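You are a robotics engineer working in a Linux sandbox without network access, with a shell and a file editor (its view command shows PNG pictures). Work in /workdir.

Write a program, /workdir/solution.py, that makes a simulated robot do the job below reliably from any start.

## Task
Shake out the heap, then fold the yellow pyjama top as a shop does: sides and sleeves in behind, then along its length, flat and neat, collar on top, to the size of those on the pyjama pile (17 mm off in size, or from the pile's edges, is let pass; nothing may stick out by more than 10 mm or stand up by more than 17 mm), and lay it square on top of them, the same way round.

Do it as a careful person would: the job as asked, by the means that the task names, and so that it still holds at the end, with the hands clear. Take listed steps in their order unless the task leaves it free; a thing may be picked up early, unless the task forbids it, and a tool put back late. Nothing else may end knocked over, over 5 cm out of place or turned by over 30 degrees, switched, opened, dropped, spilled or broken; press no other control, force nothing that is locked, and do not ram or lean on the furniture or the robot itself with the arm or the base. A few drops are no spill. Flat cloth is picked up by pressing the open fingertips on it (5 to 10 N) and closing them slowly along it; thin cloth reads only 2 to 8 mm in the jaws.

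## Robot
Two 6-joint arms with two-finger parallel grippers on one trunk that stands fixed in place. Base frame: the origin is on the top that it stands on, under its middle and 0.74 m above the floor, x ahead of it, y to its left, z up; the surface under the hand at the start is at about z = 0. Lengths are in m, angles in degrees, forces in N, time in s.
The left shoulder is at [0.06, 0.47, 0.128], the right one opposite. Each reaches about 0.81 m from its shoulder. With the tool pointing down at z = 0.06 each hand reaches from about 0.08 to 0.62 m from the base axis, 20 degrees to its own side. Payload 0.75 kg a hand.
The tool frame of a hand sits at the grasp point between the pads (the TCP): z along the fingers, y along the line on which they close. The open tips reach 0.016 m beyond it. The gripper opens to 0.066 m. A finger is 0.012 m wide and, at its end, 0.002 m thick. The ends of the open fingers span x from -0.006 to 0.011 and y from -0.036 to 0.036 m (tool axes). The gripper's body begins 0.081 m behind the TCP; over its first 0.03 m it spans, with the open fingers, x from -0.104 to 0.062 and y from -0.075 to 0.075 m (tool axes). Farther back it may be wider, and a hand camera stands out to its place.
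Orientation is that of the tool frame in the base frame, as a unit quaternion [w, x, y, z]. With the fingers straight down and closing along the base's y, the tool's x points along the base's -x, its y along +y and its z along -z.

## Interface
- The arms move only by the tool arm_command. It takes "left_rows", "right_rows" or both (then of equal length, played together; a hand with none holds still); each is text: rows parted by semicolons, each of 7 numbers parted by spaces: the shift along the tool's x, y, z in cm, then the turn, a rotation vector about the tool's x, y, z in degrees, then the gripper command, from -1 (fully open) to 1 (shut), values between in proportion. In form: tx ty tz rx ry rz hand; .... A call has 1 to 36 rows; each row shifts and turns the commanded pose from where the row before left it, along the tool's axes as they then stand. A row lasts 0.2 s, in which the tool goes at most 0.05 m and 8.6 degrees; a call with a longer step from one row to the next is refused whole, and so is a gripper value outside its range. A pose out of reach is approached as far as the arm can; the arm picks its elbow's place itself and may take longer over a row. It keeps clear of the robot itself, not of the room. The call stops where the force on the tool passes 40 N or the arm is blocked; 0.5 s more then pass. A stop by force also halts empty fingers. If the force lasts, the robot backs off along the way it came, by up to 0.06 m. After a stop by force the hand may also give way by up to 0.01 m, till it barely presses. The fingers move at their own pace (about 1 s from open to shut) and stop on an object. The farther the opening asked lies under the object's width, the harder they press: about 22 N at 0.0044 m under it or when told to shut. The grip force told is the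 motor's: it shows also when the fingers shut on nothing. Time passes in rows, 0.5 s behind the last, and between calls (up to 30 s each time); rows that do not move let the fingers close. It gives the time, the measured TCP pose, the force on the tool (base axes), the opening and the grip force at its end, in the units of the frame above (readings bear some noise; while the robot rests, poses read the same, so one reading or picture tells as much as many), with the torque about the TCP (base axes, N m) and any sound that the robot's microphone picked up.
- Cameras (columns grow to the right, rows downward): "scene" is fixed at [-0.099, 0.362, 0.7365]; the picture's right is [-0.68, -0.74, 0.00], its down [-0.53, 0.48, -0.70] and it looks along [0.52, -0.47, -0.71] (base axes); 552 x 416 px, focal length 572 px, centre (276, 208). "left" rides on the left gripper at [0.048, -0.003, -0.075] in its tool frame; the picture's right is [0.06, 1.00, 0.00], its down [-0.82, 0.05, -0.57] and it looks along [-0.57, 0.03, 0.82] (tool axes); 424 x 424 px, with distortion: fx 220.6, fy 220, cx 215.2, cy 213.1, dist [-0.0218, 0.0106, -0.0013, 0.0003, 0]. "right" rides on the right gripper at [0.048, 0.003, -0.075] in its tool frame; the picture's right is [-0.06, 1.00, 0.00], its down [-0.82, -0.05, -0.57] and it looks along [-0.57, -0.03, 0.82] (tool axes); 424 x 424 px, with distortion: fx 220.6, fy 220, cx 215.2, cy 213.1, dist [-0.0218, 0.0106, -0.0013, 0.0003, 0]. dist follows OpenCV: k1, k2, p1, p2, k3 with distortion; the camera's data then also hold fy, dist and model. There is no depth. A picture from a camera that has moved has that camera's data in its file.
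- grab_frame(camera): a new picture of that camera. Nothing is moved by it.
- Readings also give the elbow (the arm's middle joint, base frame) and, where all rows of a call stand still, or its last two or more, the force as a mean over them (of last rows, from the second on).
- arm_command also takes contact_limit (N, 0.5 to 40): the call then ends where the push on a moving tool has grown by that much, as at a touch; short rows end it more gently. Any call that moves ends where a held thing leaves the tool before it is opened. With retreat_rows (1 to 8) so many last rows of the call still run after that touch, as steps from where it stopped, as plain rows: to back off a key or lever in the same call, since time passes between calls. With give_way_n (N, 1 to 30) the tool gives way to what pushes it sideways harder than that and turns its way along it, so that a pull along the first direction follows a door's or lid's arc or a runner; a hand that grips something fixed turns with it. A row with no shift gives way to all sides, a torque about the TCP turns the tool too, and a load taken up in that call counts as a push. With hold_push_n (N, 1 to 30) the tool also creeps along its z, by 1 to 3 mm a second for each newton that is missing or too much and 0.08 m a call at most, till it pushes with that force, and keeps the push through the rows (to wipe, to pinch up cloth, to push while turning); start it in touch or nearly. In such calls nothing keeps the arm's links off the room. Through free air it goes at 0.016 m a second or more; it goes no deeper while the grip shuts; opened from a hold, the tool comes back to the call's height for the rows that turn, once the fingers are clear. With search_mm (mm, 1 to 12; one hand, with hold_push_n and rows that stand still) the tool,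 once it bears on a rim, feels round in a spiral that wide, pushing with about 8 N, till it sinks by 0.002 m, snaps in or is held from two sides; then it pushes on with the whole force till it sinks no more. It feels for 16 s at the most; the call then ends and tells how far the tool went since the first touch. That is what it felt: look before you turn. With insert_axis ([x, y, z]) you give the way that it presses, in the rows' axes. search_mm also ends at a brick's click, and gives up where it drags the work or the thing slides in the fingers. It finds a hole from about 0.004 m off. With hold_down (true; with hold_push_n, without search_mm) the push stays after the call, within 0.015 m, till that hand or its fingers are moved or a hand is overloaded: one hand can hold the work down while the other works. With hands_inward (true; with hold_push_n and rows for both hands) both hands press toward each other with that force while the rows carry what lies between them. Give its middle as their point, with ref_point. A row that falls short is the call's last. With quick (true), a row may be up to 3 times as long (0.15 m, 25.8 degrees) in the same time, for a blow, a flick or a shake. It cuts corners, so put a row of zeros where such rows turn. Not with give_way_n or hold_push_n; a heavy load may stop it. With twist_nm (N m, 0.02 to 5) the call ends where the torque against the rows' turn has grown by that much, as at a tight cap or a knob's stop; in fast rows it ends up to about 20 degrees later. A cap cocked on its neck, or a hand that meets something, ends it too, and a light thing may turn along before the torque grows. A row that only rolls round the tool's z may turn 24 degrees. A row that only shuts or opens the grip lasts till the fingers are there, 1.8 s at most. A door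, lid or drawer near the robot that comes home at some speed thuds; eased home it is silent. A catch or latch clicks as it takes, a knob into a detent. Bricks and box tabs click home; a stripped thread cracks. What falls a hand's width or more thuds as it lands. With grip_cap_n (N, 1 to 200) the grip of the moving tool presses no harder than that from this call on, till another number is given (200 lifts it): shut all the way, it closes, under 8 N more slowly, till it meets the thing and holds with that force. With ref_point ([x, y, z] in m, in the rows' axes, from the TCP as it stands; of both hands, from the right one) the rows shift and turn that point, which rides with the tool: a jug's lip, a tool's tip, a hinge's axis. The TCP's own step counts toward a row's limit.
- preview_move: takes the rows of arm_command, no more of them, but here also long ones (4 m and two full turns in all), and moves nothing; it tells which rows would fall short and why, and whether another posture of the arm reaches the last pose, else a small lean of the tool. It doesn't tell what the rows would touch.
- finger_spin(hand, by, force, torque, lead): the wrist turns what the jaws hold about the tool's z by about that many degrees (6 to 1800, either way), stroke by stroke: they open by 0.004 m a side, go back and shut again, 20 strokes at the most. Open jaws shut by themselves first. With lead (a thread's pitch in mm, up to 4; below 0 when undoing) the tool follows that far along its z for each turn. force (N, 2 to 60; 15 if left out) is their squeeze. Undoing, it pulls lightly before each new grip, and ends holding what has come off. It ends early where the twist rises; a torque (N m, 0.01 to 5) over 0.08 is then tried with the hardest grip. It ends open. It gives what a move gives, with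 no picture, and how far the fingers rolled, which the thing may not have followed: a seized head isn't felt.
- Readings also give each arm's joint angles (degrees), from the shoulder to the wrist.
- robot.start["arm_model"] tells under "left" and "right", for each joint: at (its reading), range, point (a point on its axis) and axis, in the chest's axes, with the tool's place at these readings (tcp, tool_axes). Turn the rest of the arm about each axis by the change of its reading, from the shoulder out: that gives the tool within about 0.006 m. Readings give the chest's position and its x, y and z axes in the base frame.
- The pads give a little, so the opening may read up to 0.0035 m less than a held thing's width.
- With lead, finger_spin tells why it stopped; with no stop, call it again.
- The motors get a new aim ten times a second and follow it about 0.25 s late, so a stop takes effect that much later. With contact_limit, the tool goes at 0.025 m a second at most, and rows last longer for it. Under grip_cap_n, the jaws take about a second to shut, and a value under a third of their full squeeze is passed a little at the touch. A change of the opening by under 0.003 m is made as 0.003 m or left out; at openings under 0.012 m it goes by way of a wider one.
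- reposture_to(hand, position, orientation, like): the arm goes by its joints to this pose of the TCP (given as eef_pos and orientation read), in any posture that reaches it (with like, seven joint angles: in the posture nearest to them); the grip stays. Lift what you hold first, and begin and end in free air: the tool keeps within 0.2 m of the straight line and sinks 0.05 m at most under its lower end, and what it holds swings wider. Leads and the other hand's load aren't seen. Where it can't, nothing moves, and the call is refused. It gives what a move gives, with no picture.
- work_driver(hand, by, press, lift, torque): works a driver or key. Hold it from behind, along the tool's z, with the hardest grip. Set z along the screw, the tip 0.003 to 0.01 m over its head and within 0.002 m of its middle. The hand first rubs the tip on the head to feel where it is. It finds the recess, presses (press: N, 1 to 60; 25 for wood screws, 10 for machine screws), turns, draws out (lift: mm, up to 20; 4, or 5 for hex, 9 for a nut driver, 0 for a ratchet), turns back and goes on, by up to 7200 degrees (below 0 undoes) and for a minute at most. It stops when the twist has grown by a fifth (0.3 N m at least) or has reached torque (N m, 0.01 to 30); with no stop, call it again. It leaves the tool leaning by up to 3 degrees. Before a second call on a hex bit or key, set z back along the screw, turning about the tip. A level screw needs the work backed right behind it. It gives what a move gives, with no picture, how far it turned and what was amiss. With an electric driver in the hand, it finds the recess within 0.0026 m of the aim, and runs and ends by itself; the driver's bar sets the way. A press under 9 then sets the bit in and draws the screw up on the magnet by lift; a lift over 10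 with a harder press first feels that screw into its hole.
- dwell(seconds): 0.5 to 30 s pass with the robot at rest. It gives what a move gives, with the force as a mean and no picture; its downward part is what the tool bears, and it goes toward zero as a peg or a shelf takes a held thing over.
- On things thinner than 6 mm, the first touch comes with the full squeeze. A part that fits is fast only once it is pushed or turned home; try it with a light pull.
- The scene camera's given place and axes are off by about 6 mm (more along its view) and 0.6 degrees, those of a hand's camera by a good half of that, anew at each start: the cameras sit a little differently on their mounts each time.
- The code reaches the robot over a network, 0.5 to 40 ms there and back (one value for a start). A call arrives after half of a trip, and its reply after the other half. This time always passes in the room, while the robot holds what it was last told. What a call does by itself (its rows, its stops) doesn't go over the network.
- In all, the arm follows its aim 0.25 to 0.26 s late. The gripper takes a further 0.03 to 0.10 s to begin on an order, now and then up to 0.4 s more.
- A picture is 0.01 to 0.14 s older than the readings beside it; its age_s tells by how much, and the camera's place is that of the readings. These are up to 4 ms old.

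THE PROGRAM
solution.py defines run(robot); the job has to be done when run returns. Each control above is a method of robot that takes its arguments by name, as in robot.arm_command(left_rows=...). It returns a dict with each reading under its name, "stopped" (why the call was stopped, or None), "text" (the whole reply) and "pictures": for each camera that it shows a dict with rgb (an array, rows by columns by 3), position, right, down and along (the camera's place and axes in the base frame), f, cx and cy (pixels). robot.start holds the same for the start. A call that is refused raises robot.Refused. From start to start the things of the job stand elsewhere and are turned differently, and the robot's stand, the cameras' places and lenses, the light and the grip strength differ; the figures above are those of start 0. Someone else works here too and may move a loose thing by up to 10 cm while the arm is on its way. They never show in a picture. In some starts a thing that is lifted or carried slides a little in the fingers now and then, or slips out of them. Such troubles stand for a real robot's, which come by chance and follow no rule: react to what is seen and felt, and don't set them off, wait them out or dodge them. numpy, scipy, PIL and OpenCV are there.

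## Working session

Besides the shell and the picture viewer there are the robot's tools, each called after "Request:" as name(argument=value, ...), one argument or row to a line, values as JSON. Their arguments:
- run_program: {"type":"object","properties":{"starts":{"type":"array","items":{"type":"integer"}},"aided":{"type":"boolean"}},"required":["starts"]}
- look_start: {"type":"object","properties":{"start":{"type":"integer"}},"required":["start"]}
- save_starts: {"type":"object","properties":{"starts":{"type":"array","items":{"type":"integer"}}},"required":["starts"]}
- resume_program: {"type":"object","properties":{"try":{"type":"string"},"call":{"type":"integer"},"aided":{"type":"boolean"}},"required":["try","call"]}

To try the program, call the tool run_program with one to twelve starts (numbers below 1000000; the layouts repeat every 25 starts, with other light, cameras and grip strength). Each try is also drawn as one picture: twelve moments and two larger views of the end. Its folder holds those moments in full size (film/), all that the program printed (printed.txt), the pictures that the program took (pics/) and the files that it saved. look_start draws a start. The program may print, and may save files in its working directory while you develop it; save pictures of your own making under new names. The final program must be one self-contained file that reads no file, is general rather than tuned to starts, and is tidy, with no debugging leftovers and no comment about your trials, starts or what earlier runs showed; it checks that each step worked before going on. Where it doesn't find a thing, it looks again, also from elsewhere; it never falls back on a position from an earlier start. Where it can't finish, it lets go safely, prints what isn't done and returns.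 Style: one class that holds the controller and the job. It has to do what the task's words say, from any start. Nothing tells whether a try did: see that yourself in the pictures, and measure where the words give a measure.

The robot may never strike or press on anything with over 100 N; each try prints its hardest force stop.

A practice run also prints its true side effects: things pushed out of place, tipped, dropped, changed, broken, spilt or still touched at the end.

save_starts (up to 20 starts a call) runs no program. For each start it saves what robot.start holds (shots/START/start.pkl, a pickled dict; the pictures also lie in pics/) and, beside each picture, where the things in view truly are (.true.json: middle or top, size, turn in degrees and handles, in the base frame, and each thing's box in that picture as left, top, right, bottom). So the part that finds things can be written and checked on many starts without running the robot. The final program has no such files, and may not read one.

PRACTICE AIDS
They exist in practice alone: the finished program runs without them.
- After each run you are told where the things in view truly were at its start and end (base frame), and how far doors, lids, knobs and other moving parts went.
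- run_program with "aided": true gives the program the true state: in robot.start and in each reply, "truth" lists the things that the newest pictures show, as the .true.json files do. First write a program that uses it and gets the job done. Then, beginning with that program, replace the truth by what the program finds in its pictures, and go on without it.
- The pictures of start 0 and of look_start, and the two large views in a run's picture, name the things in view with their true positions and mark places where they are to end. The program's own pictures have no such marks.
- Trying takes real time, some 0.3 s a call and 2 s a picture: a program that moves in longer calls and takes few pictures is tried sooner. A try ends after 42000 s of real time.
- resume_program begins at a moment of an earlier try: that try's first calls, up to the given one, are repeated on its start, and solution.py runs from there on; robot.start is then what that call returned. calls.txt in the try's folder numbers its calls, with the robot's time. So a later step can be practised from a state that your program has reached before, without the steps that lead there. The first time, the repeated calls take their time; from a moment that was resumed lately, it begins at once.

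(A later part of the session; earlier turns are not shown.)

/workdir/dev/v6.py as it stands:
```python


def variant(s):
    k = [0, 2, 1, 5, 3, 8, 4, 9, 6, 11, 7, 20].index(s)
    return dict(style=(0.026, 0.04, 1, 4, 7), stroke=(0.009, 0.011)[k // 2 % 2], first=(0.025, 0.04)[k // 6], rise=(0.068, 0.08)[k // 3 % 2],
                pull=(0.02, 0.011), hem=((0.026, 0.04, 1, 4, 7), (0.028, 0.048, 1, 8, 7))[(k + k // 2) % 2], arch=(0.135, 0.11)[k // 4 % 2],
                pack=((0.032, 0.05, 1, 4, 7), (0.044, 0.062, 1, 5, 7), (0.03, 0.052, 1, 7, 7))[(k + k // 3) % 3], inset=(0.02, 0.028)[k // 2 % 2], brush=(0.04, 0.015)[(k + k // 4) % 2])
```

View /workdir/pics/v.png

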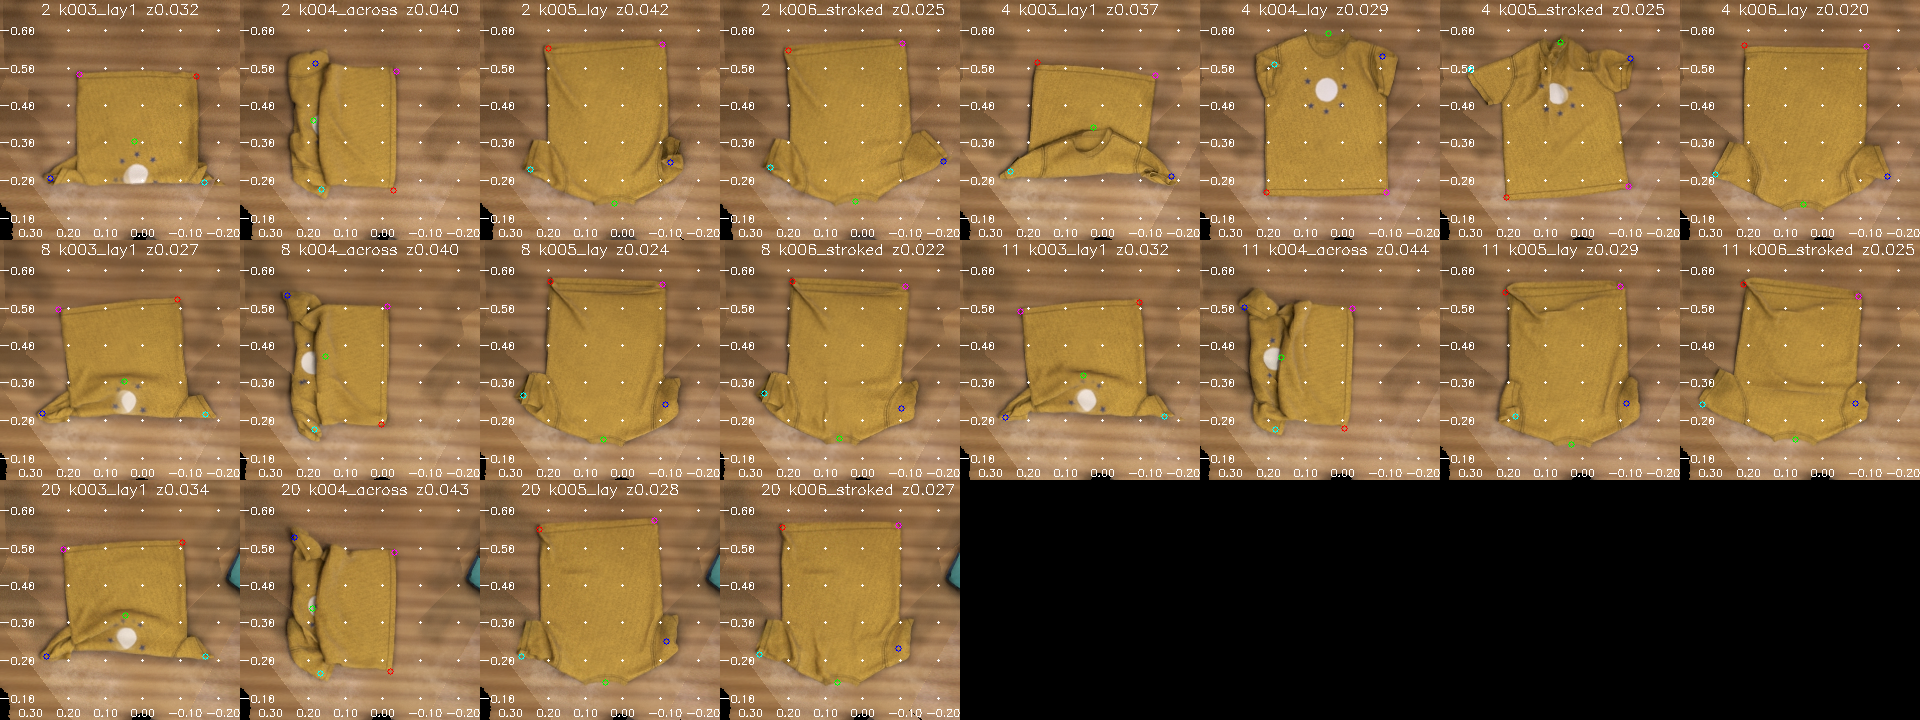

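```bash
cd /workdir; grep -B2 "force on the tool" runs/016_start9/log.txt | cut -c1-170; echo; cat runs/016_start*/log.txt | grep -v hold_push | grep -v PINCH | grep -oE " g0\.00[01][0-9]*| g0\.0 " | sort | uniq -c; grep -hE "e\[[^]]*-[3-9][0-9]\.\]" runs/016_start*/log.txt | grep -v settle | wc -l; grep -B1 -A3 -E "e\[[^]]*-3[0-9]\.\]" runs/016_start0/log.txt | grep -v KEEP | cut -c1-170 | head -12
```

```text
[258.1 1446 #172]    3  l [0.279 0.271 0.032] e[-1.  1.  2.] F[0.4, -0.3, 1.0] g0.04 
[259.3 1453 #173]    3  l [0.28  0.27  0.008] e[-1.  0.  5.] F[-3.9, 2.7, 23.4] g0.0403 
[261.4 1475 #174]    13 {'hold_push_n': 7, 'insert_axis': [0.0, 0.0698, 0.9976]} l [0.28  0.273 0.007] e[0. 0. 0.] F[-0.1, 0.9, 5.9] g0.031 stopped in row 8 (left hand): 
--
[313.4 1843 #209]    9  r [ 0.282 -0.487  0.15 ] e[ 1. -1. -2.] F[3.0, -0.6, 0.4] g0.0661 
[315.0 1844 #210]    5  r [ 0.281 -0.488  0.012] e[-0. -2.  0.] F[1.1, -0.8, 2.2] g0.0661 
[319.6 1849 #211]    19  r [ 0.287 -0.28   0.013] e[0. 0. 0.] F[-0.4, -0.5, 1.0] g0.0661 stopped in row 19 (right hand): the force on the tool passed its limit at 47 N (t
--
[355.5 2109 #241]    13 {'hold_push_n': 8, 'insert_axis': [-0.2536, 0.1135, 0.9606]} l [0.195 0.123 0.013] e[-3. -1. 10.] F[-2.7, 2.2, 7.6] g0.0029 
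[355.5 2109 #241] PINCH pack left (0.05, 0.064, 1, 6, 8) 0 0.0029
[356.9 2133 #242]    3  r [ 0.166 -0.018  0.018] e[0. 0. 0.] F[-0.8, -1.5, 5.3] g0.0637 stopped in row 3 (right hand): the force on the tool passed its limit at 48 N (the

      1  g0.0 
      1  g0.0008
      1  g0.0015
      4  g0.0017
      6  g0.0018
      4  g0.0019
63
[162.2 819 #119]    12  l [0.465 0.309 0.004] e[ -5.  -1. -16.] F[3.8, -2.9, 0.6] g0.0299 
[163.3 829 #120]    3  l [0.468 0.309 0.129] e[ -2.  -2. -21.] F[0.5, -0.1, -2.1] g0.0299 r [ 0.506 -0.045  0.095] e[ -1.   1. -38.] F[-0.6, -0.7, -2.6] g0.0499 
[167.9 832 #121]    20  l [0.234 0.214 0.347] e[  5.  -4. -12.] F[-0.6, -0.5, -2.1] g0.066 r [ 0.234 -0.109  0.343] e[  6.   9. -15.] F[3.4, 4.8, 4.3] g0.066 
[168.6 832 #122]   settle left [  5.  -4. -12.] [  5.  -4. -11.] None
[169.4 833 #123]   settle right [  5.   8. -15.] [  4.   6. -15.] None
--
[203.1 1080 #141]    28  l [0.541 0.197 0.007] e[-4. -1. -1.] F[-7.3, 2.3, 1.4] g0.0044 r [ 0.542 -0.107  0.009] e[-3.  1.  1.] F[-1.1, 0.1, 1.1] g0.0031 
[205.7 1107 #142]    6  l [0.568 0.197 0.103] e[ -1.  -2. -25.] F[7.0, -4.6, 0.3] g0.0352 r [ 0.568 -0.109  0.094] e[ -1.  -1. -33.] F[-0.1, -0.1, -2.0] g0.035 
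[208.4 1109 #143]    10  l [0.236 0.212 0.356] e[ 7. -6. -3.] F[2.3, -2.5, 3.2] g0.066 r [ 0.235 -0.11   0.346] e[  6.   8. -13.] F[2.3, 3.7, 2.0] g0.066 
[209.2 1110 #144]   settle left [ 7. -6. -3.] [ 5. -4. -8.] None
[209.9 1111 #145]   settle right [  5.   8. -12.] [  5.   7. -15.] None
--
```

```bash
cd /workdir/dev; ls -la; cat mk
```

```text
total 324
drwxr-xr-x 2 agent agent  4096 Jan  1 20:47 .
drwxr-xr-x 7 agent agent  4096 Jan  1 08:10 ..
-rw-r--r-- 1 agent agent  2084 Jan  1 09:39 ba.py
-rw-r--r-- 1 agent agent  2032 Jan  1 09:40 ba2.py
-rw-r--r-- 1 agent agent  3124 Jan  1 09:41 ba3.py
-rw-r--r-- 1 agent agent 12295 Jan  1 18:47 core_arm.py
-rw-r--r-- 1 agent agent 12062 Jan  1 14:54 core_arm_v3.py
-rw-r--r-- 1 agent agent  4845 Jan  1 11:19 core_cam.py
-rw-r--r-- 1 agent agent 10296 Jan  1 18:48 core_head.py
-rw-r--r-- 1 agent agent  4346 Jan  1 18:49 core_plan.py
-rw-r--r-- 1 agent agent  8478 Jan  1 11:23 core_see.py
-rw-r--r-- 1 agent agent  3049 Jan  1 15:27 devrun.py
-rw-r--r-- 1 agent agent  1449 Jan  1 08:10 e1.py
-rw-r--r-- 1 agent agent  2498 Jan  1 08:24 e2.py
-rw-r--r-- 1 agent agent  2037 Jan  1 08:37 e3.py
-rw-r--r-- 1 agent agent  4047 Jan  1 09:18 e4.py
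-rw-r--r-- 1 agent agent  5083 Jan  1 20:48 e5.py
-rw-r--r-- 1 agent agent  1530 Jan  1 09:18 fake.py
-rw-r--r-- 1 agent agent  5716 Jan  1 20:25 fake2.py
-rwxr-xr-x 1 agent agent   210 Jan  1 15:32 fk
-rw-r--r-- 1 agent agent   777 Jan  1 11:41 gv.py
-rw-r--r-- 1 agent agent  2220 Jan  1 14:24 hm.py
-rw-r--r-- 1 agent agent 14423 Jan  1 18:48 job_cloth.py
-rw-r--r-- 1 agent agent 14103 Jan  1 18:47 job_cloth_v5.py
-rw-r--r-- 1 agent agent  1690 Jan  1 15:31 job_pile.py
-rw-r--r-- 1 agent agent 10882 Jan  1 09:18 lib0.py
-rwxr-xr-x 1 agent agent   117 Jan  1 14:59 mk
-rw-r--r-- 1 agent agent  1431 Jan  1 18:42 mv.py
-rw-r--r-- 1 agent agent   614 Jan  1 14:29 piles.json
-rwxr-xr-x 1 agent agent   283 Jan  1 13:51 pn
-rw-r--r-- 1 agent agent  2549 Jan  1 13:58 push.py
-rw-r--r-- 1 agent agent  1685 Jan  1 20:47 pv.py
-rw-r--r-- 1 agent agent     2 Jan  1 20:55 queue.json
-rw-r--r-- 1 agent agent   744 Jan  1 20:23 sv.py
-rw-r--r-- 1 agent agent  1751 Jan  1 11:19 tl.py
-rw-r--r-- 1 agent agent    32 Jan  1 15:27 v0.py
-rw-r--r-- 1 agent agent   289 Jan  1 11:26 v1.py
-rw-r--r-- 1 agent agent   521 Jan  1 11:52 v2.py
-rw-r--r-- 1 agent agent   520 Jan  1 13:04 v3.py
-rw-r--r-- 1 agent agent   459 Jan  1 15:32 v4.py
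-rw-r--r-- 1 agent agent   516 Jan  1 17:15 v5.py
-rw-r--r-- 1 agent agent   543 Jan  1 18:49 v6.py
-rw-r--r-- 1 agent agent  2786 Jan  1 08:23 vw.py
-rw-r--r-- 1 agent agent 11336 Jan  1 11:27 x1.py
-rw-r--r-- 1 agent agent 12833 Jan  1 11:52 x2.py
-rw-r--r-- 1 agent agent 11118 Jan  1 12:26 x3.py
-rw-r--r-- 1 agent agent 13109 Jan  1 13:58 xp.py
-rw-r--r-- 1 agent agent   710 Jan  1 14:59 xp2.py
#!/bin/bash
cd /workdir/dev; cat core_head.py core_cam.py core_see.py core_plan.py core_arm.py "$@" > ../solution.py
```

```bash
cd /workdir/dev; wc -l core_*.py job_*.py devrun.py v6.py e5.py; cat core_head.py core_cam.py
```

```text
  221 core_arm.py
  220 core_arm_v3.py
   90 core_cam.py
  233 core_head.py
   81 core_plan.py
  163 core_see.py
  225 job_cloth.py
  223 job_cloth_v5.py
   31 job_pile.py
   65 devrun.py
    7 v6.py
   78 e5.py
 1637 total
"""Shakes out a crumpled pyjama top, folds it as a shop does and lays it on the pile."""
import itertools
import math

import cv2
import numpy as np
from scipy.ndimage import map_coordinates
from scipy.optimize import least_squares
from scipy.spatial.transform import Rotation

cv2.setNumThreads(1)

HANDS = ("left", "right")
SIDE = {"left": 1.0, "right": -1.0}
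UP = np.array([0.0, 0.0, 1.0])

# The arms: link lengths, the kink of the upper arm, joint ranges.
SHOULDER = {"left": np.array([0.06, 0.47, 0.128]), "right": np.array([0.06, -0.47, 0.128])}
UPPER_ARM, FOREARM, WRIST, KINK = 0.3059, 0.30, 0.20, 11.31
JOINT_LOW = np.array([-175.0, -104.0, 2.0, -175.0, 8.0, -175.0])
JOINT_HIGH = np.array([175.0, 70.0, 178.0, 175.0, 126.0, 175.0])
JOINT_SIGN = {"left": np.array([-1, 1, 1, -1, 1, -1]), "right": np.ones(6)}
TIP, FULL_OPENING, PRESS, MOST_ROLL = 0.016, 0.066, 7.0, 164.0
# Boxes (x, y and z ranges in tool axes) that enclose fingers, rail, camera mount and wrist.
GRIPPER = np.array([[(-0.012, 0.012), (-0.04, 0.04), (-0.08, 0.0)],
                    [(-0.035, 0.062), (-0.075, 0.075), (-0.112, -0.078)],
                    [(-0.125, 0.03), (-0.035, 0.035), (-0.17, -0.08)],
                    [(-0.04, 0.04), (-0.04, 0.04), (-0.24, -0.11)]])
GRIPPER_POINTS = np.vstack([np.stack(np.meshgrid(*(np.linspace(*r, n) for r, n in zip(box, (4, 4, 3)))), -1).reshape(-1, 3)
                            for box in GRIPPER])

# The workplace: walls ahead and on the left, the camera mast at the origin.
WALL_X, WALL_Y, ELBOW_LIMIT, MAST_RADIUS, FOOT_RADIUS = 0.735, 0.60, 0.515, 0.06, 0.115
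RIM = 0.012  # The rounded rim of a folded top, which does not show in its top's colour.

# The plan view of the table: rows run along x, columns along y.
CELL, PLAN_CORNER, PLAN_SHAPE = 0.002, np.array([-0.04, -0.60]), (388, 600)


def vec(*values):
    return np.array(values, float)


def unit(v):
    return np.asarray(v, float) / (np.linalg.norm(v) + 1e-12)


def heading_of(v):
    return math.degrees(math.atan2(v[1], v[0]))


def along(heading):
    return vec(math.cos(math.radians(heading)), math.sin(math.radians(heading)), 0.0)


def wrapped(degrees):
    return (degrees + 180.0) % 360.0 - 180.0


def turn(axis, degrees):
    return cv2.Rodrigues(unit(axis) * math.radians(degrees))[0]


def rotvec(R):
    return Rotation.from_matrix(R).as_rotvec()


def tool_axes(yaw, lean=0.0, toward=None):
    """Fingers down, closing across `yaw`, then leant so that they point toward a heading."""
    down = turn(UP, yaw) @ np.diag([-1.0, 1.0, -1.0])
    return turn(along((yaw if toward is None else toward) - 90.0), lean) @ down


def outward(hand, p):
    """Heading from the hand's shoulder to a point."""
    return heading_of(np.asarray(p)[:2] - SHOULDER[hand][:2])


def forward_kinematics(hand, q):
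    """TCP, tool axes, and a point and the direction of every joint's axis."""
    ahead, across = along(q[0]), along(q[0] + 90.0)
    upper, fore = math.radians(q[1] + KINK), math.radians(q[1] + q[2])
    elbow = SHOULDER[hand] + UPPER_ARM * (math.sin(upper) * ahead + math.cos(upper) * UP)
    forearm = math.sin(fore) * ahead + math.cos(fore) * UP
    wrist = elbow + FOREARM * forearm
    rolled = tool_axes(q[0], 180.0 - q[1] - q[2]) @ turn(UP, q[3])
    R = rolled @ turn((0, 1, 0), q[4]) @ turn(UP, q[5])
    points = np.array([SHOULDER[hand], SHOULDER[hand], elbow, wrist, wrist, wrist])
    return wrist + WRIST * R[:, 2], R, points, np.array([UP, across, across, forearm, rolled[:, 1], R[:, 2]])


def inverse_kinematics(hand, p, R):
    """Joint angles for a pose, or None where the arm is too short."""
    w = p - WRIST * R[:, 2] - SHOULDER[hand]
    d = np.linalg.norm(w)
    if not 0.1 < d < UPPER_ARM + FOREARM - 1e-4:
        return None
    upper = math.degrees(math.atan2(math.hypot(w[0], w[1]), w[2])
                         - math.acos((UPPER_ARM ** 2 + d * d - FOREARM ** 2) / (2 * UPPER_ARM * d)))
    bend = 180.0 - math.degrees(math.acos((UPPER_ARM ** 2 + FOREARM ** 2 - d * d) / (2 * UPPER_ARM * FOREARM)))
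    M = tool_axes(heading_of(w), 180.0 - upper - bend).T @ R
    wrist = np.degrees([math.atan2(M[1, 2], M[0, 2]), math.acos(np.clip(M[2, 2], -1, 1)), math.atan2(M[2, 1], -M[2, 0])])
    return vec(heading_of(w), upper - KINK, bend + KINK, *wrist)


def elbow_y(hand, q):
    return SHOULDER[hand][1] + UPPER_ARM * math.sin(math.radians(q[1] + KINK)) * math.sin(math.radians(q[0]))


def off_the_wall(hand, q):
    """Joint angles with the upper arm brought forward until the elbow clears the wall."""
    while elbow_y(hand, q) > ELBOW_LIMIT and q[1] < -KINK:
        q = q + (0, 1, -1, 0, 0, 0)
    return q


def feasible(hand, p, R, margin=1.0, floor=0.012):
    """Whether the arm reaches the pose with room at its joints, clear of walls, mast and table."""
    q = inverse_kinematics(hand, p, R)
    if q is None or q[2] < KINK + 12 + 8 * margin or abs(q[3]) > 120:
        return False
    if np.any(q < JOINT_LOW + 4 + 3 * margin) or np.any(q > JOINT_HIGH - 4 - 3 * margin):
        return False
    if elbow_y(hand, q) > ELBOW_LIMIT - 0.008 * margin:
        return False
    body = GRIPPER_POINTS @ R.T + p
    low = body[body[:, 2] < 0.16]
    return (body[:, 0].max() < WALL_X - 0.015 and body[:, 1].max() < WALL_Y - 0.02 and body[48:, 2].min() > floor
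            and np.all(np.hypot(low[:, 0], low[:, 1]) > np.interp(low[:, 2], (0.03, 0.085, 0.1), (MAST_RADIUS, 0.048, 0.025)))
            and np.all(np.linalg.norm(low[:, :2] - SHOULDER[hand][:2], axis=1) > FOOT_RADIUS))


def leant_into_reach(hand, p, R, margin=1.0, roll=None):
    """The orientation nearest to R, leaning along the arm, in which the hand reaches p; the wrist goes on from `roll`."""
    axis = along(outward(hand, p) - 90.0)
    for lean in sorted(range(-60, 101, 2), key=abs):
        leant = turn(axis, lean) @ R
        q = inverse_kinematics(hand, p, leant)
        if q is not None:
            wanted = q[5] if roll is None else roll + wrapped(q[5] - roll)
            leant = leant @ turn(UP, np.clip(wanted, -MOST_ROLL, MOST_ROLL) - wanted)
            if feasible(hand, p, leant, margin):
                return leant
    raise RuntimeError(f"the {hand} hand cannot reach {np.round(p, 2)}")


def clearance(pose_a, pose_b):
    """Distance between two grippers."""
    nearest = np.inf
    for (p, R), (q, S) in ((pose_a, pose_b), (pose_b, pose_a)):
        local = ((GRIPPER_POINTS @ R.T + p - q) @ S)[:, None]
        outside = np.maximum(0.0, np.maximum(GRIPPER[:, :, 0] - local, local - GRIPPER[:, :, 1]))
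        nearest = min(nearest, np.linalg.norm(outside, axis=2).min())
    return nearest


def between(pose_a, pose_b, share):
    return (pose_a[0] + share * (pose_b[0] - pose_a[0]),
            pose_a[1] @ cv2.Rodrigues(share * rotvec(pose_a[1].T @ pose_b[1]))[0])


def rows_between(pose_a, pose_b, pace, degrees):
    return max(1, math.ceil(np.linalg.norm(pose_b[0] - pose_a[0]) / pace),
               math.ceil(np.degrees(np.linalg.norm(rotvec(pose_a[1].T @ pose_b[1]))) / degrees))


def reaching(hand, tips, R, roll=None):
    """The TCP pose that puts the fingertips at a point, leaning from R no more than the arm needs."""
    for _ in range(2):
        R = leant_into_reach(hand, tips - TIP * R[:, 2], R, roll=roll)
    return tips - TIP * R[:, 2], R


def pinch_axes(spots, goals=None, twist=0.0, floor=0.012):
    """For each hand's (spot, heading of closing), the least leaning axes that keep both fingertips level and the hands apart.

    The wrists keep room to go on to their goals, turning by `twist` about the vertical.
    """
    choices = []
    for hand, (spot, heading) in spots.items():
        options = []
        for yaw, skew, lean in itertools.product((heading - 90.0, heading + 90.0), (0, -10, 10, -20, 20), range(-50, 51, 5)):
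            R = tool_axes(yaw + skew, lean)
            p = spot - TIP * R[:, 2]
            if feasible(hand, p, R, 1.0, floor) and feasible(hand, p + 0.05 * UP, R):
                roll = inverse_kinematics(hand, p, R)[5]
                later = roll - twist + outward(hand, goals[hand]) - outward(hand, p) if goals else roll
                roll = max(abs(roll), abs(later))
                options.append((abs(lean) + 1.3 * abs(skew) + 0.2 * roll + 2 * max(0, roll - 155), p, R))
        choices.append(options)
    for choice in sorted(itertools.product(*choices), key=lambda choice: sum(option[0] for option in choice))[:4000]:
        if len(choice) == 1 or clearance(choice[0][1:], choice[1][1:]) > 0.03:
            return {hand: option[2] for hand, option in zip(spots, choice)}
    raise RuntimeError("the cloth lies where the hands cannot pinch it")


def upright(R):
    """The axes with the fingers straight down that close in the same direction as R."""
    return tool_axes(heading_of(R[:, 1]) - 90.0)


def looking_at(hand, p, target, tilt=6.0, roll=0.0):
    """Tool axes that point the fingers from p at a target, rolled about them and tilted back."""
    z = unit(target - p)
    x = -along(outward(hand, p))
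    x = unit(x - z * (x @ z))
    return np.stack([x, np.cross(z, x), z], 1) @ turn(UP, roll) @ turn((0, 1, 0), tilt)


def view_pose(hand, p, target):
    """A pose at or near p from which the hand's camera has a target in its free view."""
    for _ in range(60):
        R = looking_at(hand, p, target)
        if feasible(hand, p, R):
            return p, R
        p = p + 0.01 * unit(vec(0.16, 0.34 * SIDE[hand], 0.3) - p)
    raise RuntimeError(f"the {hand} hand cannot look at {np.round(target, 2)}")


def bearing_views(hand, skip, count=13):
    """Poses that look at the table from places, tilts and rolls which differ widely."""
    poses = []
    for k in itertools.count(500 * skip):
        ahead, aside, high, tilt, roll = (0.5 + k * np.sqrt([2, 3, 5, 7, 11])) % 1
        target = vec(0.3, 0.04, 0.03) if hand == "left" or len(poses) % 2 else vec(0.38, -0.3, 0.0)
        p = vec(0.18 + 0.36 * ahead, SIDE[hand] * (0.42 * aside - 0.05), 0.2 + 0.22 * high)
        R = looking_at(hand, p, target, 25 * tilt - 3, 160 * roll - 80)
        if R[2, 2] < -0.6 and feasible(hand, p, R, 2):
            poses.append((roll, (p, R)))
        if len(poses) == count:
            return [pose for _, pose in sorted(poses, key=lambda item: item[0])]


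def camera_axes(picture):
    u, _, v = np.linalg.svd(np.stack([picture["right"], picture["down"], picture["along"]], 1))
    return u @ v


def lens(picture):
    K = np.array([[picture["f"], 0, picture["cx"]], [0, picture.get("fy", picture["f"]), picture["cy"]], [0, 0, 1]], float)
    return K, np.asarray(picture.get("dist", np.zeros(5)), float)


def sight_rays(picture, pixels):
    """Unit directions, in the camera's axes, of pixels."""
    flat = cv2.undistortPoints(np.asarray(pixels, float).reshape(-1, 1, 2), *lens(picture)).reshape(-1, 2)
    rays = np.c_[flat, np.ones(len(flat))]
    return rays / np.linalg.norm(rays, axis=1, keepdims=True)


def finger_mask(picture):
    """The pixels that the open fingers hide in a hand camera's picture."""
    mask = np.zeros(picture["rgb"].shape[:2], np.uint8)
    if "dist" in picture:
        cv2.fillPoly(mask, [np.array([(160, 150), (0, 188), (0, 424), (80, 424), (165, 195)]),
                            np.array([(278, 150), (424, 188), (424, 424), (345, 424), (275, 195)])], 1)
    return mask


def features(picture):
    """Sight rays and descriptors of the picture's distinct spots, the black robot left out."""
    rgb = picture["rgb"]
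    value = cv2.GaussianBlur(rgb.max(2), (0, 0), 2)
    hidden = cv2.dilate((value < 0.42 * np.median(value)).astype(np.uint8), np.ones((7, 7), np.uint8)) | finger_mask(picture)
    spots, described = cv2.SIFT_create(700, contrastThreshold=0.012).detectAndCompute(
        cv2.cvtColor(rgb, cv2.COLOR_RGB2GRAY), 255 * (1 - hidden))
    if len(spots) < 2:
        return np.zeros((0, 3)), np.zeros((0, 128), np.float32)
    return sight_rays(picture, [s.pt for s in spots]), np.sqrt(described / (described.sum(1, keepdims=True) + 1e-9))


def corrected_camera(picture, errors):
    """Place and axes of a camera, given the errors of its mount and of its arm's joint readings."""
    position, axes = np.asarray(picture["position"], float), picture["axes"]
    mount_turn = cv2.Rodrigues(errors[6:9])[0]
    if picture["camera"] == "scene":
        return position + errors[9:], mount_turn @ axes
    p, R = forward_kinematics(picture["camera"], picture["joints"])[:2]
    q, S = forward_kinematics(picture["camera"], picture["joints"] + np.degrees(errors[:6]))[:2]
    return q + S @ (R.T @ (position - p) + errors[9:]), S @ mount_turn @ R.T @ axes


def calibrate(pictures):
    """Errors of joints and mounts that make the sight rays to matching spots meet; and the rays that do, per camera."""
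    found = [features(picture) for picture in pictures]
    matcher, pairs = cv2.BFMatcher(), []
    for i, (rays_i, described_i) in enumerate(found):
        for j, (rays_j, described_j) in enumerate(found[:i]):
            if min(len(rays_i), len(rays_j)) < 2 or np.linalg.norm(pictures[i]["position"] - pictures[j]["position"]) < 0.02:
                continue
            good = [m for m, second in matcher.knnMatch(described_i, described_j, k=2) if m.distance < 0.78 * second.distance]
            if len(good) >= 6:
                pairs += [(i, j, *rays_i[m.queryIdx], *rays_j[m.trainIdx]) for m in good]
    if not pairs:
        raise RuntimeError("the cameras show nothing to take their bearings from")
    pairs = np.array(pairs)
    first, second = pairs[:, 0].astype(int), pairs[:, 1].astype(int)
    cameras = HANDS + ("scene",)
    owner = np.array([cameras.index(picture["camera"]) for picture in pictures])
    arm_spread = [0.02, 0.01, 0.01] + [0.06] * 3 + [0.005] * 3 + [0.003] * 3
    spread = np.array(arm_spread * 2 + [1e-6] * 6 + [0.008] * 3 + [0.006] * 3)

    def misses(x):
        placed = [corrected_camera(picture, x.reshape(3, 12)[k]) for picture, k in zip(pictures, owner)]
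        positions, axes = np.array([c[0] for c in placed]), np.array([c[1] for c in placed])
        a = np.einsum("nij,nj->ni", axes[first], pairs[:, 2:5])
        b = np.einsum("nij,nj->ni", axes[second], pairs[:, 5:8])
        base = positions[first] - positions[second]
        normal_a, normal_b = np.cross(base, a), np.cross(base, b)
        return (a * normal_b).sum(1) / np.sqrt((normal_a ** 2).sum(1) + (normal_b ** 2).sum(1) + 1e-12)

    x = np.zeros(len(spread))
    for scale in [0.06] * 3 + [0.03] * 3 + [0.012] * 3 + [0.006] * 3 + [0.003] * 5:
        miss = misses(x)
        weight = 0.3 / scale ** 2 / (1 + (miss / scale) ** 2) ** 2
        slopes = np.stack([(misses(x + 1e-6 * step) - miss) / 1e-6 for step in np.eye(len(x))], 1)
        x -= np.linalg.solve(slopes.T @ (slopes * weight[:, None]) + np.diag(spread ** -2.0),
                             slopes.T @ (weight * miss) + x / spread ** 2)
    meet = np.abs(misses(x)) < 0.004
    support = {camera: int(np.sum(meet & ((owner[first] == k) | (owner[second] == k)))) for k, camera in enumerate(cameras)}
    return dict(zip(cameras, x.reshape(3, 12))), support
```

```bash
cd /workdir/dev; cat core_see.py core_plan.py
```

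```text
def cells_to_table(cells):
    """Table coordinates of OpenCV points (column, row) of the plan view."""
    return PLAN_CORNER + CELL * np.asarray(cells, float).reshape(-1, 2)[:, ::-1]


def project(picture, points):
    """Pixels of points and their distance ahead of the camera."""
    local = (np.asarray(points, np.float32) - picture["place"].astype(np.float32)) @ picture["view"].astype(np.float32)
    depth = np.maximum(local[..., 2], 1e-3)
    x, y = np.clip(local[..., 0] / depth, -1.6, 1.6), np.clip(local[..., 1] / depth, -1.6, 1.6)
    K, (k1, k2, p1, p2, k3) = lens(picture)
    r2 = x * x + y * y
    radial = 1 + r2 * (k1 + r2 * (k2 + r2 * k3))
    u = K[0, 0] * (x * radial + 2 * p1 * x * y + p2 * (r2 + 2 * x * x)) + K[0, 2]
    v = K[1, 1] * (y * radial + p1 * (r2 + 2 * y * y) + 2 * p2 * x * y) + K[1, 2]
    return np.stack([u, v], -1).astype(np.float32), depth


def plan_points(height, step=1):
    rows, columns = np.mgrid[:PLAN_SHAPE[0]:step, :PLAN_SHAPE[1]:step]
    return np.stack([PLAN_CORNER[0] + CELL * rows, PLAN_CORNER[1] + CELL * columns, np.full(rows.shape, height)], -1)


def colour_layers(picture):
    """Per pixel, from 0 to 1: yellow cloth, the pile's top, white print, and not hidden by the robot.

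    Colours are judged against the wood of the table in the same picture.
    """
    def chroma(blur):
        smooth = cv2.GaussianBlur(picture["rgb"].astype(np.float32), (0, 0), blur)
        log = np.log(smooth + 3)
        return np.stack([log[..., 0] - log[..., 1], log[..., 1] - log[..., 2], smooth.max(2)], -1)

    fine, coarse, fingers = chroma(0.7), chroma(1.6), finger_mask(picture)
    on_table = cv2.remap(coarse * (1 - fingers)[..., None], project(picture, plan_points(0.0, 3))[0], None, cv2.INTER_NEAREST)
    warm = on_table[(on_table[..., 0] > 0.08) & (on_table[..., 1] > 0.2) & (on_table[..., 2] > 35)]
    if len(warm) < 50:
        return np.zeros(fingers.shape + (4,), np.float32)
    tint = warm[:, 1] - warm[:, 0]
    wood = np.median(warm[tint < np.percentile(tint, 15) + 0.16], 0)
    red, yellow = fine[..., 0] - wood[0], fine[..., 1] - wood[1]
    neutral = (np.abs(coarse[..., 0] - wood[0] + 0.25) < 0.22) & (np.abs(coarse[..., 1] - wood[1] + 0.42) < 0.25)
    robot = (neutral & (coarse[..., 2] < 0.55 * wood[2])) | (coarse[..., 2] < 0.2 * wood[2])
    hidden = cv2.dilate(cv2.morphologyEx(robot.astype(np.uint8), cv2.MORPH_OPEN, np.ones((5, 5), np.uint8)) | fingers,
                        np.ones((7, 7), np.uint8))
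    cloth = np.clip((yellow - red - 0.05) / 0.26, 0, 1) * (red > -0.3) * (yellow > 0)
    pile = np.clip((-red - 0.2) / 0.35, 0, 1) * np.clip((yellow + 0.8) / 0.2, 0, 1)
    white = (yellow < -0.25) & (red > -0.42) & (fine[..., 2] > 0.85 * wood[2])
    return np.stack([cloth, pile, white, 1 - hidden], -1).astype(np.float32)


def plan_views(pictures, height):
    """Each picture's colour layers laid on a level plane, and how much each cell of it counts."""
    points, layers, weights = plan_points(height), [], []
    for picture in pictures:
        pixels, depth = project(picture, points)
        flat = cv2.remap(picture["layers"], pixels, None, cv2.INTER_LINEAR)
        steep = (picture["place"][2] - height) / np.linalg.norm(points - picture["place"], axis=2)
        layers.append(flat[..., :3])
        weights.append((flat[..., 3] > 0.99) * np.clip(steep - 0.35, 0, 1) ** 2 / depth ** 2)
    return np.array(layers), np.array(weights, np.float32)


def plan(pictures, height):
    """The blended plan view: layers for cloth, pile and print, and where anything was seen."""
    layers, weights = plan_views(pictures, height)
    total = weights.sum(0)
    return (layers * weights[..., None]).sum(0) / (total[..., None] + 1e-9), total > 0


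def largest_patch(mask):
    """The largest connected part of a mask, with its holes filled."""
    mask = cv2.morphologyEx(mask.astype(np.uint8), cv2.MORPH_OPEN, np.ones((3, 3), np.uint8))
    contours = cv2.findContours(mask, cv2.RETR_EXTERNAL, cv2.CHAIN_APPROX_NONE)[0]
    patch = np.zeros(mask.shape, np.uint8)
    if contours:
        cv2.drawContours(patch, [max(contours, key=cv2.contourArea)], -1, 1, cv2.FILLED)
    return patch


def outline(patch):
    """Points on the table round a patch."""
    contours = cv2.findContours(patch, cv2.RETR_EXTERNAL, cv2.CHAIN_APPROX_NONE)[0]
    if not contours:
        raise RuntimeError("the cloth is not to be seen")
    return cells_to_table(max(contours, key=len))


def cloth_patch(pictures, height):
    """The yellow top in plan, its print included, and the area of the print that shows."""
    layers = plan(pictures, height)[0]
    yellow = largest_patch(layers[..., 0] > 0.5)
    hull = cv2.fillConvexPoly(np.zeros_like(yellow), cv2.convexHull(cv2.findNonZero(yellow)), 1) if yellow.any() else yellow
    white = cv2.morphologyEx((layers[..., 2] > 0.5).astype(np.uint8), cv2.MORPH_OPEN, np.ones((3, 3), np.uint8)) & hull
    return largest_patch(cv2.morphologyEx(yellow | white, cv2.MORPH_CLOSE, np.ones((3, 3), np.uint8))), white


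def footprint(pictures, height=0.006):
    """The part of the table that a heap covers from all sides."""
    layers, weights = plan_views(pictures, height)
    bare = ((np.maximum(layers[..., 0], layers[..., 2]) < 0.3) * weights).sum(0)
    return largest_patch(bare < 0.12 * weights.sum(0))


def distance_field(patch):
    """A function that tells how far points lie outside a patch (below zero: inside)."""
    field = cv2.distanceTransform(1 - patch, cv2.DIST_L2, 5) - cv2.distanceTransform(patch, cv2.DIST_L2, 5)
    field = CELL * (field - 0.5 * np.sign(field))
    return lambda points: map_coordinates(field, ((np.asarray(points)[:, :2] - PLAN_CORNER) / CELL).T, order=1, mode="nearest")


def tip_of(patch, point, radius=0.035):
    """The direction in which the cloth spreads from a point of its outline."""
    near = cells_to_table(cv2.findNonZero(patch)) - point
    return unit(vec(*near[np.linalg.norm(near, axis=1) < radius].mean(0), 0.0))


def spot(end, length, aside, height=0.0):
    """A point given by its distance from a square end, along the cloth and to the left of that."""
    return end["middle"] + length * along(end["heading"]) + aside * along(end["heading"] + 90) + height * UP


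def seen_from(end, points):
    """Distances of table points from a square end, along the cloth and to the left of that."""
    return (np.asarray(points)[..., :2] - end["middle"][:2]) @ np.stack([along(end["heading"]), along(end["heading"] + 90)], 1)[:2]


def square_end(patch, width, depth, near=None):
    """The end of a patch that is most like the end of a strip of this width, with straight sides `depth` long.

    Gives its middle, the heading into the cloth, its width, and the share of its edges that lie as they should.
    """
    distance = distance_field(patch)
    across, down = np.linspace(-0.45, 0.45, 31), np.linspace(0.012, depth, 20)

    def misses(x):
        end = {"middle": vec(x[0], x[1], 0), "heading": 1000 * x[2]}
        return distance(np.vstack([spot(end, 0.0, x[3] * across[:, None])] + [spot(end, down[:, None], side * x[3] / 2) for side in (-1, 1)]))

    edge = outline(patch)
    centre = cells_to_table(cv2.findNonZero(patch)).mean(0)
    corners = cv2.approxPolyDP(cv2.convexHull(edge.astype(np.float32)), 0.004, True).reshape(-1, 2)
    guesses = []
    for a, b in itertools.permutations(corners.astype(float), 2):
        heading = heading_of(b - a) + 90
        if 0.6 * width < np.linalg.norm(b - a) < 1.25 * width and along(heading)[:2] @ (centre - a) > 0:
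            if near is None or abs(wrapped(heading - near)) < 35:
                guesses.append(vec(*(a + b) / 2, heading / 1000, np.linalg.norm(b - a)))
    fits = []
    for x in sorted(guesses, key=lambda x: np.minimum(np.abs(misses(x)), 0.03).sum())[:6]:
        for scale in (0.01, 0.003):
            x = least_squares(misses, x, loss="cauchy", f_scale=scale, x_scale=0.01, diff_step=1e-3, max_nfev=25).x
        fit = np.mean(1 / (1 + (misses(x) / 0.007) ** 4))
        fits.append((fit - 2 * abs(x[3] - width), {"middle": vec(x[0], x[1], 0), "heading": wrapped(1000 * x[2]), "width": x[3], "fit": fit}))
    return max(fits, key=lambda item: item[0])[1] if fits else None


def length_of(end, patch, half_width):
    """How far a patch reaches from its square end, within a band round its middle."""
    local = seen_from(end, outline(patch))
    return local[np.abs(local[:, 1]) < half_width, 0].max() + CELL / 2


def pile_in(pictures):
    """The pile's top: its middle, the heading of its collar, its size and its outline."""
    layers = plan(pictures, 0.04)[0]
    patch = largest_patch(layers[..., 1] > 0.5)
    moon = cv2.findNonZero(patch * (layers[..., 2] > 0.5).astype(np.uint8))
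    if moon is None:
        return None
    end = square_end(patch, 0.18, 0.17, heading_of(cells_to_table(cv2.findNonZero(patch)).mean(0) - cells_to_table(moon).mean(0)))
    if end is None:
        return None
    length = length_of(end, patch, 0.09)
    return dict(end, middle=spot(end, length / 2, 0), length=length + RIM, width=end["width"] + RIM, outline=outline(patch))


def slid(pile, way, share=1.0):
    """The pile after a share of a way: (distance to its left, its turn)."""
    distance, twist = share * way[0], share * way[1]
    chord = distance * np.sinc(twist / 360) * along(pile["heading"] + 90 + twist / 2)
    return dict(pile, middle=pile["middle"] + chord, heading=pile["heading"] + twist)


def way_to(pile, goal):
    """The way that comes nearest to bringing the pile to a goal pose."""
    def misses(way):
        there = slid(pile, way)
        return np.append((there["middle"] - goal["middle"])[:2], 0.0015 * wrapped(there["heading"] - goal["heading"]))

    distance, twist = least_squares(misses, (seen_from(pile, goal["middle"])[1], 0.0), x_scale=(0.01, 5)).x
    return distance, np.clip(twist, -300 * abs(distance), 300 * abs(distance))


def pushing_point(way):
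    """Where, along the pile's side, a push makes it take a way."""
    return 0.014 * math.radians(way[1]) / way[0]


def pushing(hand, pile, way, first, last, leans):
    """Fingertip poses that steer the pile between two shares of a way, or None if the hand cannot follow."""
    side = -math.copysign(1, way[0])
    stages = [(slid(pile, way, first), 0.036)] + [(slid(pile, way, share), -0.006) for share in np.linspace(first, last, 6)]
    for nearer, lean, yaw in itertools.product((0.0, 0.025), leans, (90, -90)):
        point = np.clip(pushing_point(way), -0.065, 0.045) - nearer
        poses = [(spot(stage, max(point, -0.065), side * (pile["width"] / 2 + gap), 0.012),
                  tool_axes(stage["heading"] + yaw, lean, stage["heading"] - 90 * side)) for stage, gap in stages]
        if all(feasible(hand, p - TIP * R[:, 2], R) for p, R in poses):
            if np.ptp([inverse_kinematics(hand, p - TIP * R[:, 2], R)[5] for p, R in poses]) < 180:
                return poses
    return None


def pushes(pile, way):
    """The hands and their poses that slide the pile, in one push or two; None if they cannot.

    Fingers that lean well back touch the lowest top alone, so that the others ride on it.
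    """
    for leans, share in itertools.product(((30, 35, 25, 40, 45, 50), (20, 15, 10)), (0.0, 0.4, 0.6, 0.25)):
        rest = pushing("right", pile, way, share, 1.0, leans)
        first = rest and share and pushing("left", pile, way, 0.0, share, (30, 40, 50, 58))
        if rest and (first or not share):
            return [(hand, poses) for hand, poses in (("left", first), ("right", rest)) if poses]
    return None


def way_into_reach(pile, cloth):
    """The way on which to slide the pile so that both hands reach it, short of the cloth and with a way back."""
    options = []
    for way in itertools.product(np.arange(0.03, 0.36, 0.015), range(-60, 61, 5)):
        there = slid(pile, way)
        room = np.hypot(*np.maximum(0, np.abs(seen_from(there, cloth)) - (pile["length"] / 2, pile["width"] / 2)).T).min()
        first, last = (spot(there, ahead, 0.075) - SHOULDER["left"] for ahead in (-0.12, 0.085))
        reach = max(np.hypot(*first[:2]) - 0.02, np.hypot(*last[:2]))
        cramped = max(0, 0.19 - np.hypot(*(spot(there, -0.115, -0.075) - SHOULDER["right"])[:2]))
        if room > 0.025 and first[0] > 0.0 and reach < 0.75 and there["middle"][1] < cloth[:, 1].min() and abs(pushing_point(way)) < 0.075:
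            options.append((10 * max(0, reach - 0.66) + 10 * max(0, 0.08 - first[0]) + 10 * cramped + 0.5 * way[0]
                            + 0.0015 * abs(way[1]) / way[0], way))
    for _, way in sorted(options):
        if pushes(pile, way) and pushes(slid(pile, way), way_to(slid(pile, way), pile)):
            return way
    raise RuntimeError("the pile cannot be brought within reach of both hands")
```

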